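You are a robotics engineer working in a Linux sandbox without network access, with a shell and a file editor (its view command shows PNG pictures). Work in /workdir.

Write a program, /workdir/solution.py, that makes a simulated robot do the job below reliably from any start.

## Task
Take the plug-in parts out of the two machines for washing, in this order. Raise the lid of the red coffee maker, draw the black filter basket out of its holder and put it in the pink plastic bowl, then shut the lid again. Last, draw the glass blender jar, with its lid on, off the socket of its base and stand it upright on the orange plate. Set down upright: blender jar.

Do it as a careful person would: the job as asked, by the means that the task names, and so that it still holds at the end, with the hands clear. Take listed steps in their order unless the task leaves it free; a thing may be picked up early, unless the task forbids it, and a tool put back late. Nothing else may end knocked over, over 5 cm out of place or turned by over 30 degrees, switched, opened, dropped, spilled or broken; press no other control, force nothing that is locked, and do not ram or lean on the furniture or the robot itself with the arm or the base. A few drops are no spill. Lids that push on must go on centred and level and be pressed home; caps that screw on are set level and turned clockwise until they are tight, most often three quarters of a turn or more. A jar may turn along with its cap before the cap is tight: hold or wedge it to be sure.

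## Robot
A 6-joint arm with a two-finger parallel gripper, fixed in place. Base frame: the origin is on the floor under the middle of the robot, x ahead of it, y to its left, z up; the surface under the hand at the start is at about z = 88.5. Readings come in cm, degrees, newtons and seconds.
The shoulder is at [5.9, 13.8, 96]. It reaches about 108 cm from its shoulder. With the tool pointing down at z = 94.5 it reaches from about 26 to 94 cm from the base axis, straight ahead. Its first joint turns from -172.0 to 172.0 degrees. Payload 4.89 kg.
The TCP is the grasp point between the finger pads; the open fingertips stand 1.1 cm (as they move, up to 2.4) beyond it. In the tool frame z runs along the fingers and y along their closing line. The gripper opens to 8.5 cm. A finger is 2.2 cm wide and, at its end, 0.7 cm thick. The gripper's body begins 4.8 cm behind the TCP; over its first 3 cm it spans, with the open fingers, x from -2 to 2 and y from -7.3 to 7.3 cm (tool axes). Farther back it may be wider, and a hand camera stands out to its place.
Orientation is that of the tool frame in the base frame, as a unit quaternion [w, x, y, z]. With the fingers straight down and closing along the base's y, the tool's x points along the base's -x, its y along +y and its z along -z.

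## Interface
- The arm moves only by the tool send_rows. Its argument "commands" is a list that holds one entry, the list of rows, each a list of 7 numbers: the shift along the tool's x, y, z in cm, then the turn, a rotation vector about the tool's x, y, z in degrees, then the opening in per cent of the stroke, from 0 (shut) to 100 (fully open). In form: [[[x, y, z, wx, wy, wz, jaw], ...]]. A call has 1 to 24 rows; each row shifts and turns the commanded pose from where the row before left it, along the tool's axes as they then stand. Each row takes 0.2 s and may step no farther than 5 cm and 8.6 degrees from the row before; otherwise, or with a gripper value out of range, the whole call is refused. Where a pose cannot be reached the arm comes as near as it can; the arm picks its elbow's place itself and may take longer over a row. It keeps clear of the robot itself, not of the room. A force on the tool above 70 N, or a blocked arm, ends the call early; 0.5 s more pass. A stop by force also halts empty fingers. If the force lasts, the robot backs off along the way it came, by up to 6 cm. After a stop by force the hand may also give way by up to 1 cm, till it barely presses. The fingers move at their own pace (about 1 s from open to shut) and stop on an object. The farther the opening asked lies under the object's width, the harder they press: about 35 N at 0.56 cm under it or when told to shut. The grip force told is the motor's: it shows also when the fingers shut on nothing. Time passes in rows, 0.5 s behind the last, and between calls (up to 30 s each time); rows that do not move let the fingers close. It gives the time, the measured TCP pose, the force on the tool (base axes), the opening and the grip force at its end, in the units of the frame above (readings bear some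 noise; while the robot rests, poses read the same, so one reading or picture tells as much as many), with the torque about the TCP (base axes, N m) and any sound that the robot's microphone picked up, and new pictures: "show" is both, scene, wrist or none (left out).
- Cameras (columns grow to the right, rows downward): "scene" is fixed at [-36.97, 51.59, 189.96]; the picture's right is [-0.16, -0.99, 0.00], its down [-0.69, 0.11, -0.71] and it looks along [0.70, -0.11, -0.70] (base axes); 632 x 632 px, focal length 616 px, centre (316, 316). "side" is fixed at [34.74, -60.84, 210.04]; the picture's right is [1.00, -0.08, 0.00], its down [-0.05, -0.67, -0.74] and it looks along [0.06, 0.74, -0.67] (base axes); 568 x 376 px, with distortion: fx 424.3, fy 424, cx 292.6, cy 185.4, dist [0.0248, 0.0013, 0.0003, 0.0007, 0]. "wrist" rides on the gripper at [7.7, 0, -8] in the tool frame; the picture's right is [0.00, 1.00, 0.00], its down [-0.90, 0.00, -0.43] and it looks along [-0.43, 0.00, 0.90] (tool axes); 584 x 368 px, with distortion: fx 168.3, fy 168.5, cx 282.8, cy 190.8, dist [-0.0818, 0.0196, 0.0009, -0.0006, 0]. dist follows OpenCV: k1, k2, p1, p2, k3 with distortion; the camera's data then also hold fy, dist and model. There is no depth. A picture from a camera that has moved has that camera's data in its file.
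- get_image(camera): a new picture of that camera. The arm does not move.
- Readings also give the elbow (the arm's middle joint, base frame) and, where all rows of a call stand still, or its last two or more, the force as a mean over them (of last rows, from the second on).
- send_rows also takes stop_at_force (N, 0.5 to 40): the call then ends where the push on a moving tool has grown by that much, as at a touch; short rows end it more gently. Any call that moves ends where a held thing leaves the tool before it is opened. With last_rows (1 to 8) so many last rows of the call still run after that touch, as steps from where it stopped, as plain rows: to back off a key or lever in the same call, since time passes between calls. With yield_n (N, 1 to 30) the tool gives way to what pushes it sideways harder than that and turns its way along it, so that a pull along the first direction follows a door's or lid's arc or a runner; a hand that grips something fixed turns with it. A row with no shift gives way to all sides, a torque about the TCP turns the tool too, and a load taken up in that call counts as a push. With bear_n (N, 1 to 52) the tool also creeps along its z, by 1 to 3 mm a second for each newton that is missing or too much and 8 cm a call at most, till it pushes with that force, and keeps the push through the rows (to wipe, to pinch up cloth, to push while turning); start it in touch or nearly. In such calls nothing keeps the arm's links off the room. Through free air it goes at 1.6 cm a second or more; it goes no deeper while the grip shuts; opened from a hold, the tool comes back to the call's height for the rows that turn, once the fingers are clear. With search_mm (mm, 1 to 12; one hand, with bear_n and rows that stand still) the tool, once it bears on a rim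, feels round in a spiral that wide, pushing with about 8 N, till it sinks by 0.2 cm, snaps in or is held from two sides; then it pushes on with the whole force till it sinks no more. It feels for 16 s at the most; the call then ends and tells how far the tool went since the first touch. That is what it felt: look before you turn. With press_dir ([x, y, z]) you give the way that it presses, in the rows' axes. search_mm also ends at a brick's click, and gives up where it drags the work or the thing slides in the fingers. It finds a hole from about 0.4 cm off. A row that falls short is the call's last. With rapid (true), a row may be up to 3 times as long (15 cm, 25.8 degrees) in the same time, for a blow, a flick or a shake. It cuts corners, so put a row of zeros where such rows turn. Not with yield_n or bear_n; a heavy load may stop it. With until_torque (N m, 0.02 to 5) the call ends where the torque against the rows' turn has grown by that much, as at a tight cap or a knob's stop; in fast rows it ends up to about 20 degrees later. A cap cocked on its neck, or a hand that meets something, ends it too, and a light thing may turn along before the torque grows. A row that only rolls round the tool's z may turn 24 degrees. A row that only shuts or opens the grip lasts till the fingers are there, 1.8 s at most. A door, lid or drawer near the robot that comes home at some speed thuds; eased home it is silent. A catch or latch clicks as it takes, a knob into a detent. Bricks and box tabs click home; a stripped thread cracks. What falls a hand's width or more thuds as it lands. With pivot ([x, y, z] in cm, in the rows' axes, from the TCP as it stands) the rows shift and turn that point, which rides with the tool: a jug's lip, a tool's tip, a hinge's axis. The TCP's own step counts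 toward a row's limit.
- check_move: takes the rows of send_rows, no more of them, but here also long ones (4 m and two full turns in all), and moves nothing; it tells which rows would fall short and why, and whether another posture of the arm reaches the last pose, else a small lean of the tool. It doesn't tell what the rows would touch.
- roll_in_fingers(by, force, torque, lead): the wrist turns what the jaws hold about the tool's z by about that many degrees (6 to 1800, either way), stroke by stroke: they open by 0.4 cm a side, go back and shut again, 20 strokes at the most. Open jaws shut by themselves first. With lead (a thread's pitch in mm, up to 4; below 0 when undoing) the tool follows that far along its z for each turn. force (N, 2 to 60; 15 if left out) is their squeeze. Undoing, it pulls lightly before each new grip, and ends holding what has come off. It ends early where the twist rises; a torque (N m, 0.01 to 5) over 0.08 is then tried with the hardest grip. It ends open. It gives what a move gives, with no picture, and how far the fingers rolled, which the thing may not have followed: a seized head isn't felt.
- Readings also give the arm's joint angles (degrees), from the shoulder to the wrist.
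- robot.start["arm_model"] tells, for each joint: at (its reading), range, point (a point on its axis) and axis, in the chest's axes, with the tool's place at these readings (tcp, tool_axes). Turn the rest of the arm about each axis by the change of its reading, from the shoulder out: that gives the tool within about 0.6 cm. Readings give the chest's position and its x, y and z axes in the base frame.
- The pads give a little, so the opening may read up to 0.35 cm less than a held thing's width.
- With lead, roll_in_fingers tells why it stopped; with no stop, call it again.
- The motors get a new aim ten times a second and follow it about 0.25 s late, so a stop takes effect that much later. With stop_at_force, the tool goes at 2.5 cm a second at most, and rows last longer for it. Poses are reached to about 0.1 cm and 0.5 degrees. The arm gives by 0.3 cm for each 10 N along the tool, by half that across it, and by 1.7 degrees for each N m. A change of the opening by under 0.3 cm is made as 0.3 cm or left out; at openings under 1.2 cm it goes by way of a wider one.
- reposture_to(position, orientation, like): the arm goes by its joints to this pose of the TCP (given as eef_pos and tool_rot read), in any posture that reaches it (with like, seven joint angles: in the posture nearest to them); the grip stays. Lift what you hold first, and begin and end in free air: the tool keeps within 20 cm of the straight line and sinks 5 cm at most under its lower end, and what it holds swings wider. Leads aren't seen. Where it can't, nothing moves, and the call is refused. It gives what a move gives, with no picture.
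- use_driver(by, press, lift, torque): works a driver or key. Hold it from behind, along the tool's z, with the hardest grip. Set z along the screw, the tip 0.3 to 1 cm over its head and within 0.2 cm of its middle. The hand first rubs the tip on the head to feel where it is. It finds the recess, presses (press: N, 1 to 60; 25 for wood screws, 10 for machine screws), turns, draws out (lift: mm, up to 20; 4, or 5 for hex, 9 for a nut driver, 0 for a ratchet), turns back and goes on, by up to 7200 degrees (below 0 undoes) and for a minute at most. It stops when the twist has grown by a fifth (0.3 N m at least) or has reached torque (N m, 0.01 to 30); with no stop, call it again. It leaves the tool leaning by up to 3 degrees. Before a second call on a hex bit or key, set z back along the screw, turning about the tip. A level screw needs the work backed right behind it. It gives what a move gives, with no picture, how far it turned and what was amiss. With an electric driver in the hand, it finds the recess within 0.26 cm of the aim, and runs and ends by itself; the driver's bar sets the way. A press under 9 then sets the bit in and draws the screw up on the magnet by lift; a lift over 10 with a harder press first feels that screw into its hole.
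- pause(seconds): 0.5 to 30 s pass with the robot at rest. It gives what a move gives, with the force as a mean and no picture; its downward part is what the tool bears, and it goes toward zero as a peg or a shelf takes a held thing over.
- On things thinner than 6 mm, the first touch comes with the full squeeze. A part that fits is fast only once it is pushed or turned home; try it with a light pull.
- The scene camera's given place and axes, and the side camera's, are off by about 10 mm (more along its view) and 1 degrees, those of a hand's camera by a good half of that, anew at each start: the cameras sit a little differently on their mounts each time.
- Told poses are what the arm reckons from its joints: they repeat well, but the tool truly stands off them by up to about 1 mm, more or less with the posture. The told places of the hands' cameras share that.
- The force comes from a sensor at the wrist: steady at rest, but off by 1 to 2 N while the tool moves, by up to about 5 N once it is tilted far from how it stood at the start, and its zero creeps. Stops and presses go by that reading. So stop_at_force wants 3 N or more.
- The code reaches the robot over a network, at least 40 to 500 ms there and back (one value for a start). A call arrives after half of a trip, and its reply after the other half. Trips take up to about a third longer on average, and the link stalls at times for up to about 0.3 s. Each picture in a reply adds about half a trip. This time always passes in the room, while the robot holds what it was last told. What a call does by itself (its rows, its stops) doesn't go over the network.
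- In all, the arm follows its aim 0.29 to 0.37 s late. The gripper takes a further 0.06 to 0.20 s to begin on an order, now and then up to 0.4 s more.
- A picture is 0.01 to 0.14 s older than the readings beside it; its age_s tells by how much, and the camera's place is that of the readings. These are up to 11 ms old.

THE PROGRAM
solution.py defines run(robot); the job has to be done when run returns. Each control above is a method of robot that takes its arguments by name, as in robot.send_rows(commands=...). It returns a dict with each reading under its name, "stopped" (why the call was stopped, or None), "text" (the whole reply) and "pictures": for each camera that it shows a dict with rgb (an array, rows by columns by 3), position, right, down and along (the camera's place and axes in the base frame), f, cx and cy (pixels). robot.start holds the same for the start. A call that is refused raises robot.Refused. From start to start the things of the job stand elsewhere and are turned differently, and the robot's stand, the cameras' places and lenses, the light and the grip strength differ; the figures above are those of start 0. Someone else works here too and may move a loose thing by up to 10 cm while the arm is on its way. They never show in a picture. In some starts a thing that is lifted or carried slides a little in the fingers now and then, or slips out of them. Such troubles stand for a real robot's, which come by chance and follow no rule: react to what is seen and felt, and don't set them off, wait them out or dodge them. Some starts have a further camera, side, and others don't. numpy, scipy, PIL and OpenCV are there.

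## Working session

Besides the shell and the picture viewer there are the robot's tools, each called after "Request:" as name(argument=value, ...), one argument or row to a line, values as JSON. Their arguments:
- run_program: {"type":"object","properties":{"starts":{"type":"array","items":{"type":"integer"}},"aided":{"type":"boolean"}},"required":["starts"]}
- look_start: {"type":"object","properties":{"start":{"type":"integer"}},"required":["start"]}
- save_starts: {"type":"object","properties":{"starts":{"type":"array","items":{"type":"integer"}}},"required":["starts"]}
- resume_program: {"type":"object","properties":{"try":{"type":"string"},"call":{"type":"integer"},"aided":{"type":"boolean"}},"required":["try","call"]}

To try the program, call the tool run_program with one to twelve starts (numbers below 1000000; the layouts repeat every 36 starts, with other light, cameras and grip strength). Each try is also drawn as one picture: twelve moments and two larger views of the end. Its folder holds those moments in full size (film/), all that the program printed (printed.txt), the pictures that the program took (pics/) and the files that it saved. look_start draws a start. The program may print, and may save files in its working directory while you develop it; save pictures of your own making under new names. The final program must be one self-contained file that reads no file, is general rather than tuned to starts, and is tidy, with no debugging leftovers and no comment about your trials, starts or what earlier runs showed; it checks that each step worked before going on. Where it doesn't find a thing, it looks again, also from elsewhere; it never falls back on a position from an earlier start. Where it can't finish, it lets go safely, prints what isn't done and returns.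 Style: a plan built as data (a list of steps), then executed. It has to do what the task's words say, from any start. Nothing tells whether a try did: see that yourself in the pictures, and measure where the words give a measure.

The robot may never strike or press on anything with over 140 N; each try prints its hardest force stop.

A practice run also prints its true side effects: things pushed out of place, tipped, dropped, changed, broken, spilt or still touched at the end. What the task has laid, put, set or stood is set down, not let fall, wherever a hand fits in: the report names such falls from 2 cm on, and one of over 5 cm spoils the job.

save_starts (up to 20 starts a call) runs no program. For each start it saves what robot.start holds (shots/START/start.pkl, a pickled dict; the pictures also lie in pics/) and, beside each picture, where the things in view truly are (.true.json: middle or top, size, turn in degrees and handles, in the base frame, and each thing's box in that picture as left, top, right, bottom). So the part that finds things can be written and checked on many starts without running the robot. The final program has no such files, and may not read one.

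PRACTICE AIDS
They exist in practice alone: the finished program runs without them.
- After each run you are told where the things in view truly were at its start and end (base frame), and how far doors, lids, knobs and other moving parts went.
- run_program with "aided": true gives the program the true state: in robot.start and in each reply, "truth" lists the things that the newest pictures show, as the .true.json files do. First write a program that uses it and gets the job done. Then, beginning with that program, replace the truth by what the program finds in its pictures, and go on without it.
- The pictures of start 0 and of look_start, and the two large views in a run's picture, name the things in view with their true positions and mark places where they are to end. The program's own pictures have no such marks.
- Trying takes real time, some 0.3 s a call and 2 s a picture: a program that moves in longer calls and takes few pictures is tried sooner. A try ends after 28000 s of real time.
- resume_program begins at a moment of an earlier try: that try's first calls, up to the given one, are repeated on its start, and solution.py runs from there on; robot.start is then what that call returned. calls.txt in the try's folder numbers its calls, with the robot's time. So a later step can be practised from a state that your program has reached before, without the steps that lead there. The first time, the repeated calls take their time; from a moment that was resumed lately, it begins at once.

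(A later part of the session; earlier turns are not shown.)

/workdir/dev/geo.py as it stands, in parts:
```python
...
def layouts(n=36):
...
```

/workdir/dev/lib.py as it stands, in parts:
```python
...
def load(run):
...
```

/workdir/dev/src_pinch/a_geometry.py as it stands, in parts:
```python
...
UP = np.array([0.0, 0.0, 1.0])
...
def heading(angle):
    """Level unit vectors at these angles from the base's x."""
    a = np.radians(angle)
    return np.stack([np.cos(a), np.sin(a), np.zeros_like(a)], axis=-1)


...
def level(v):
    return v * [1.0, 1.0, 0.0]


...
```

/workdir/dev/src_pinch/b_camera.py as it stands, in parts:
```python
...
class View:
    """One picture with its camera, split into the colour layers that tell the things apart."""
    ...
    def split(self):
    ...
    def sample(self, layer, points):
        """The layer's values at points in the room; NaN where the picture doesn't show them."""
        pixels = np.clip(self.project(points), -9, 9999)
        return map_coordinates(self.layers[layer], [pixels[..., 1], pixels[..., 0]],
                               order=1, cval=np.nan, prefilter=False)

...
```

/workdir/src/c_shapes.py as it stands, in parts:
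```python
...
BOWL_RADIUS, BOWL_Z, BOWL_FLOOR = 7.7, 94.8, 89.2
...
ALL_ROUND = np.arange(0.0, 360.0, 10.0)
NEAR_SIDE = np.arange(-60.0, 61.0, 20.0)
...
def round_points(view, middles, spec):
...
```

View /workdir/dev/m1.png

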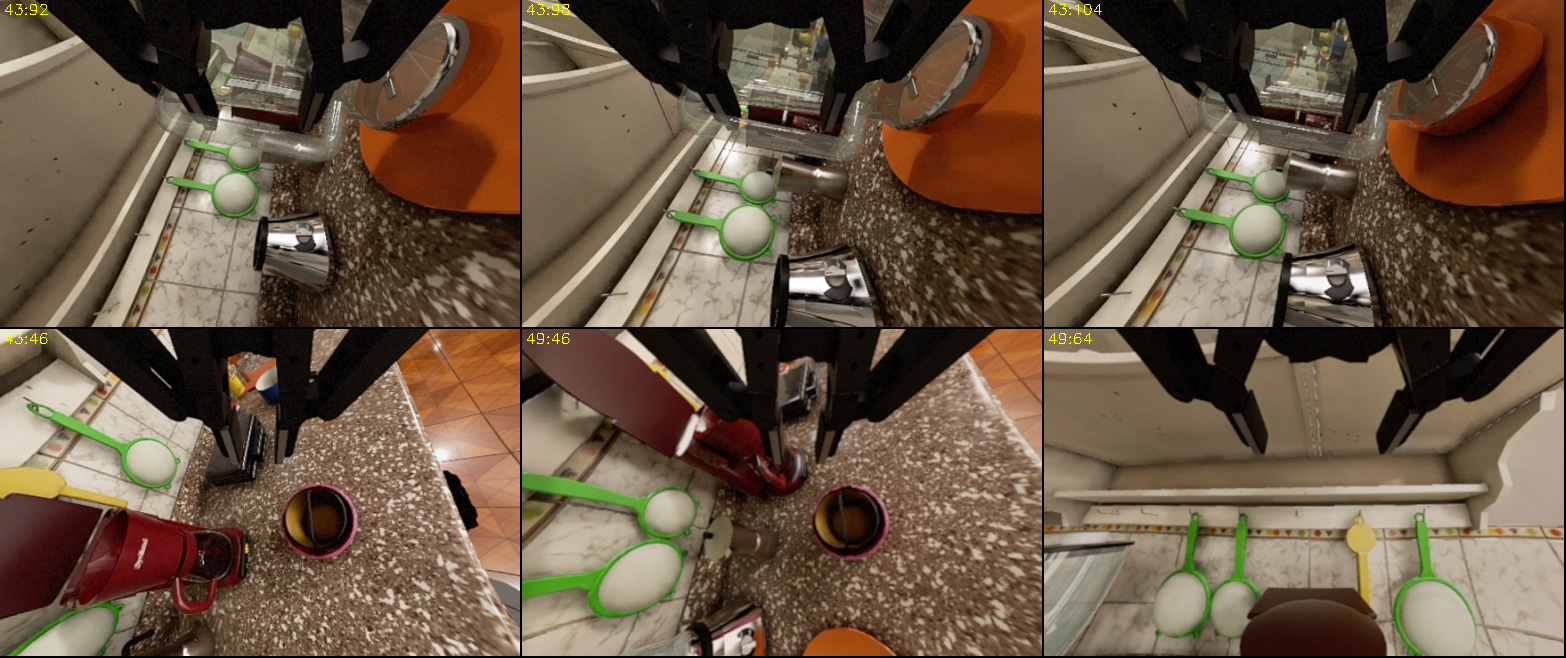

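```bash
cd /workdir/dev; grep -h -o -E '^[0-9]+ [0-9]+s [a-z_<]+.*heard.*' ../runs/02[34]*/trace.txt | awk '{print $3, $NF}' | sort | uniq -c; cat > /tmp/q3.py <<'EOF'
from lib import *
from geo import layouts
Ls=layouts()
def raw(v):
    r,g,b=cv2.split(cv2.GaussianBlur(v.rgb.astype(np.float32),(0,0),.7)); ex=np.maximum(r-np.minimum(g,b),0)
    v.layers['pur']=np.where(v.clear,ex/(r+6),np.nan).astype('f'); v.layers['hue']=np.where(v.clear,(b-g)/(ex+3),np.nan).astype('f')
pc=lambda a:np.nanpercentile(a,[10,50,90])
for d in sorted(glob.glob('../runs/02[134]_*')):
    l=Ls[int(d.split('start')[1])%36]; P=level(np.array(l['th']['plastic plate']['centre'])); B=level(np.array(l['th']['plastic bowl']['centre']))
    H={'under':[],'sur':[],'red':[]}; e0=[]; e1=[]
    for e in pickle.load(open(d+'/log.pkl','rb')):
        w=e['where']
        if 'wrist' not in e['r']['pictures']: continue
        v=View(e['r']['pictures']['wrist']); raw(v)
        ring=P+10.3*heading(ALL_ROUND)+90.1*UP
        if 'plate_is_under' in w: H['under'].append(v.sample('hue',ring))
        if 'look_at_plate' in w: H['sur'].append(v.sample('hue',ring))
        if 'measure_coffee' in w: H['red'].append(v.sample('hue',round_points(v,l['O'][None],(6.,NEAR_SIDE,111.5))[0]))
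        disc=np.vstack([B+r*heading(ALL_ROUND)+BOWL_Z*UP for r in (1.5,3,4)])
        if 'basket_is_in' in w: e1.append(np.nanmean(v.sample('pink',disc)))
        if 'lower_basket' in w or 'survey' in w:
            s=v.sample('pink',disc)
            if np.isfinite(s).all() and np.linalg.norm(level(v.place-B))<25: e0.append(s.mean())
    print(d[8:],*[(k,pc(np.concatenate(h)).round(2).tolist()) for k,h in H.items() if h],'empty',np.round(min(e0),2) if e0 else '','full',np.round(e1,2))
EOF
./py /tmp/q3.py 2>&1 | grep -v Warn
```

```text
      6 move<shut_lid thud
021_start0 ('under', [-0.31, -0.27, -0.25]) ('sur', [-0.34, -0.32, -0.3]) ('red', [-0.01, 0.02, 0.03]) empty 0.99 full [0.]
021_start15 ('under', [-0.36, -0.35, -0.3]) ('sur', [-0.42, -0.39, -0.34]) ('red', [0.02, 0.07, 0.1]) empty 0.97 full [0.]
021_start2 ('under', [-0.33, -0.29, -0.28]) ('sur', [-0.37, -0.34, -0.31]) ('red', [-0.02, 0.03, 0.06]) empty 0.98 full [0.]
021_start3 ('under', [-0.32, -0.28, -0.27]) ('sur', [-0.34, -0.31, -0.29]) ('red', [-0.02, 0.01, 0.03]) empty 0.88 full [0.]
021_start6 ('under', [-0.34, -0.29, -0.27]) ('sur', [-0.32, -0.32, -0.31]) ('red', [-0.0, 0.03, 0.05]) empty 0.99 full [0.]
021_start9 ('under', [-0.34, -0.33, -0.28]) ('sur', [-0.37, -0.34, -0.32]) ('red', [-0.03, 0.03, 0.06]) empty 0.98 full [0.]
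023_start11 ('under', [-0.35, -0.31, -0.28]) ('sur', [-0.39, -0.36, -0.33]) ('red', [-0.04, 0.02, 0.04]) empty 0.92 full [0.]
023_start2 ('under', [-0.32, -0.28, -0.26]) ('sur', [-0.37, -0.34, -0.3]) ('red', [-0.02, 0.04, 0.06]) empty 0.98 full [0.]
023_start3 ('under', [-0.34, -0.29, -0.27]) ('sur', [-0.35, -0.32, -0.29]) ('red', [-0.04, 0.01, 0.03]) empty 0.9 full [0.]
023_start9 ('under', [-0.32, -0.3, -0.27]) ('sur', [-0.37, -0.34, -0.32]) ('red', [-0.04, 0.03, 0.06]) empty 0.99 full [0.]
024_start10 ('under', [-0.32, -0.31, -0.25]) ('sur', [-0.35, -0.32, -0.29]) ('red', [-0.03, 0.01, 0.04]) empty 0.99 full [0.]
024_start39 ('under', [-0.35, -0.34, -0.31]) ('sur', [-0.39, -0.35, -0.33]) ('red', [-0.02, 0.03, 0.05]) empty 0.99 full [0.]
024_start40 ('under', [-0.35, -0.31, -0.28]) ('sur', [-0.35, -0.34, -0.32]) ('red', [-0.02, 0.04, 0.06]) empty 1.0 full [0.]
024_start41 ('under', [-0.31, -0.29, -0.26]) ('sur', [-0.33, -0.32, -0.3]) ('red', [0.01, 0.04, 0.07]) empty 0.23 full [0.]
024_start43 ('under', [-0.28, -0.23, -0.2]) ('sur', [-0.31, -0.3, -0.29]) ('red', [-0.01, 0.01, 0.03]) empty 0.91 full [0.]
024_start44 ('under', [-0.33, -0.29, -0.26]) ('sur', [-0.35, -0.32, -0.31]) ('red', [-0.01, 0.03, 0.07]) empty 0.15 full [0.]
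024_start45 ('under', [-0.33, -0.31, -0.27]) ('sur', [-0.37, -0.34, -0.32]) ('red', [-0.02, 0.03, 0.06]) empty 1.0 full [0.]
024_start48 ('under', [-0.36, -0.33, -0.31]) ('sur', [-0.39, -0.36, -0.33]) ('red', [0.02, 0.07, 0.11]) empty 1.0 full [0.]
024_start49 ('under', [-0.29, -0.27, -0.26]) ('sur', [-0.32, -0.31, -0.3]) ('red', [-0.12, 0.01, 0.02]) empty 0.62 full [0.]
024_start50 ('under', [-0.32, -0.28, -0.26]) ('sur', [-0.35, -0.33, -0.32]) ('red', [-0.01, 0.02, 0.04]) empty 1.0 full [0.]
```

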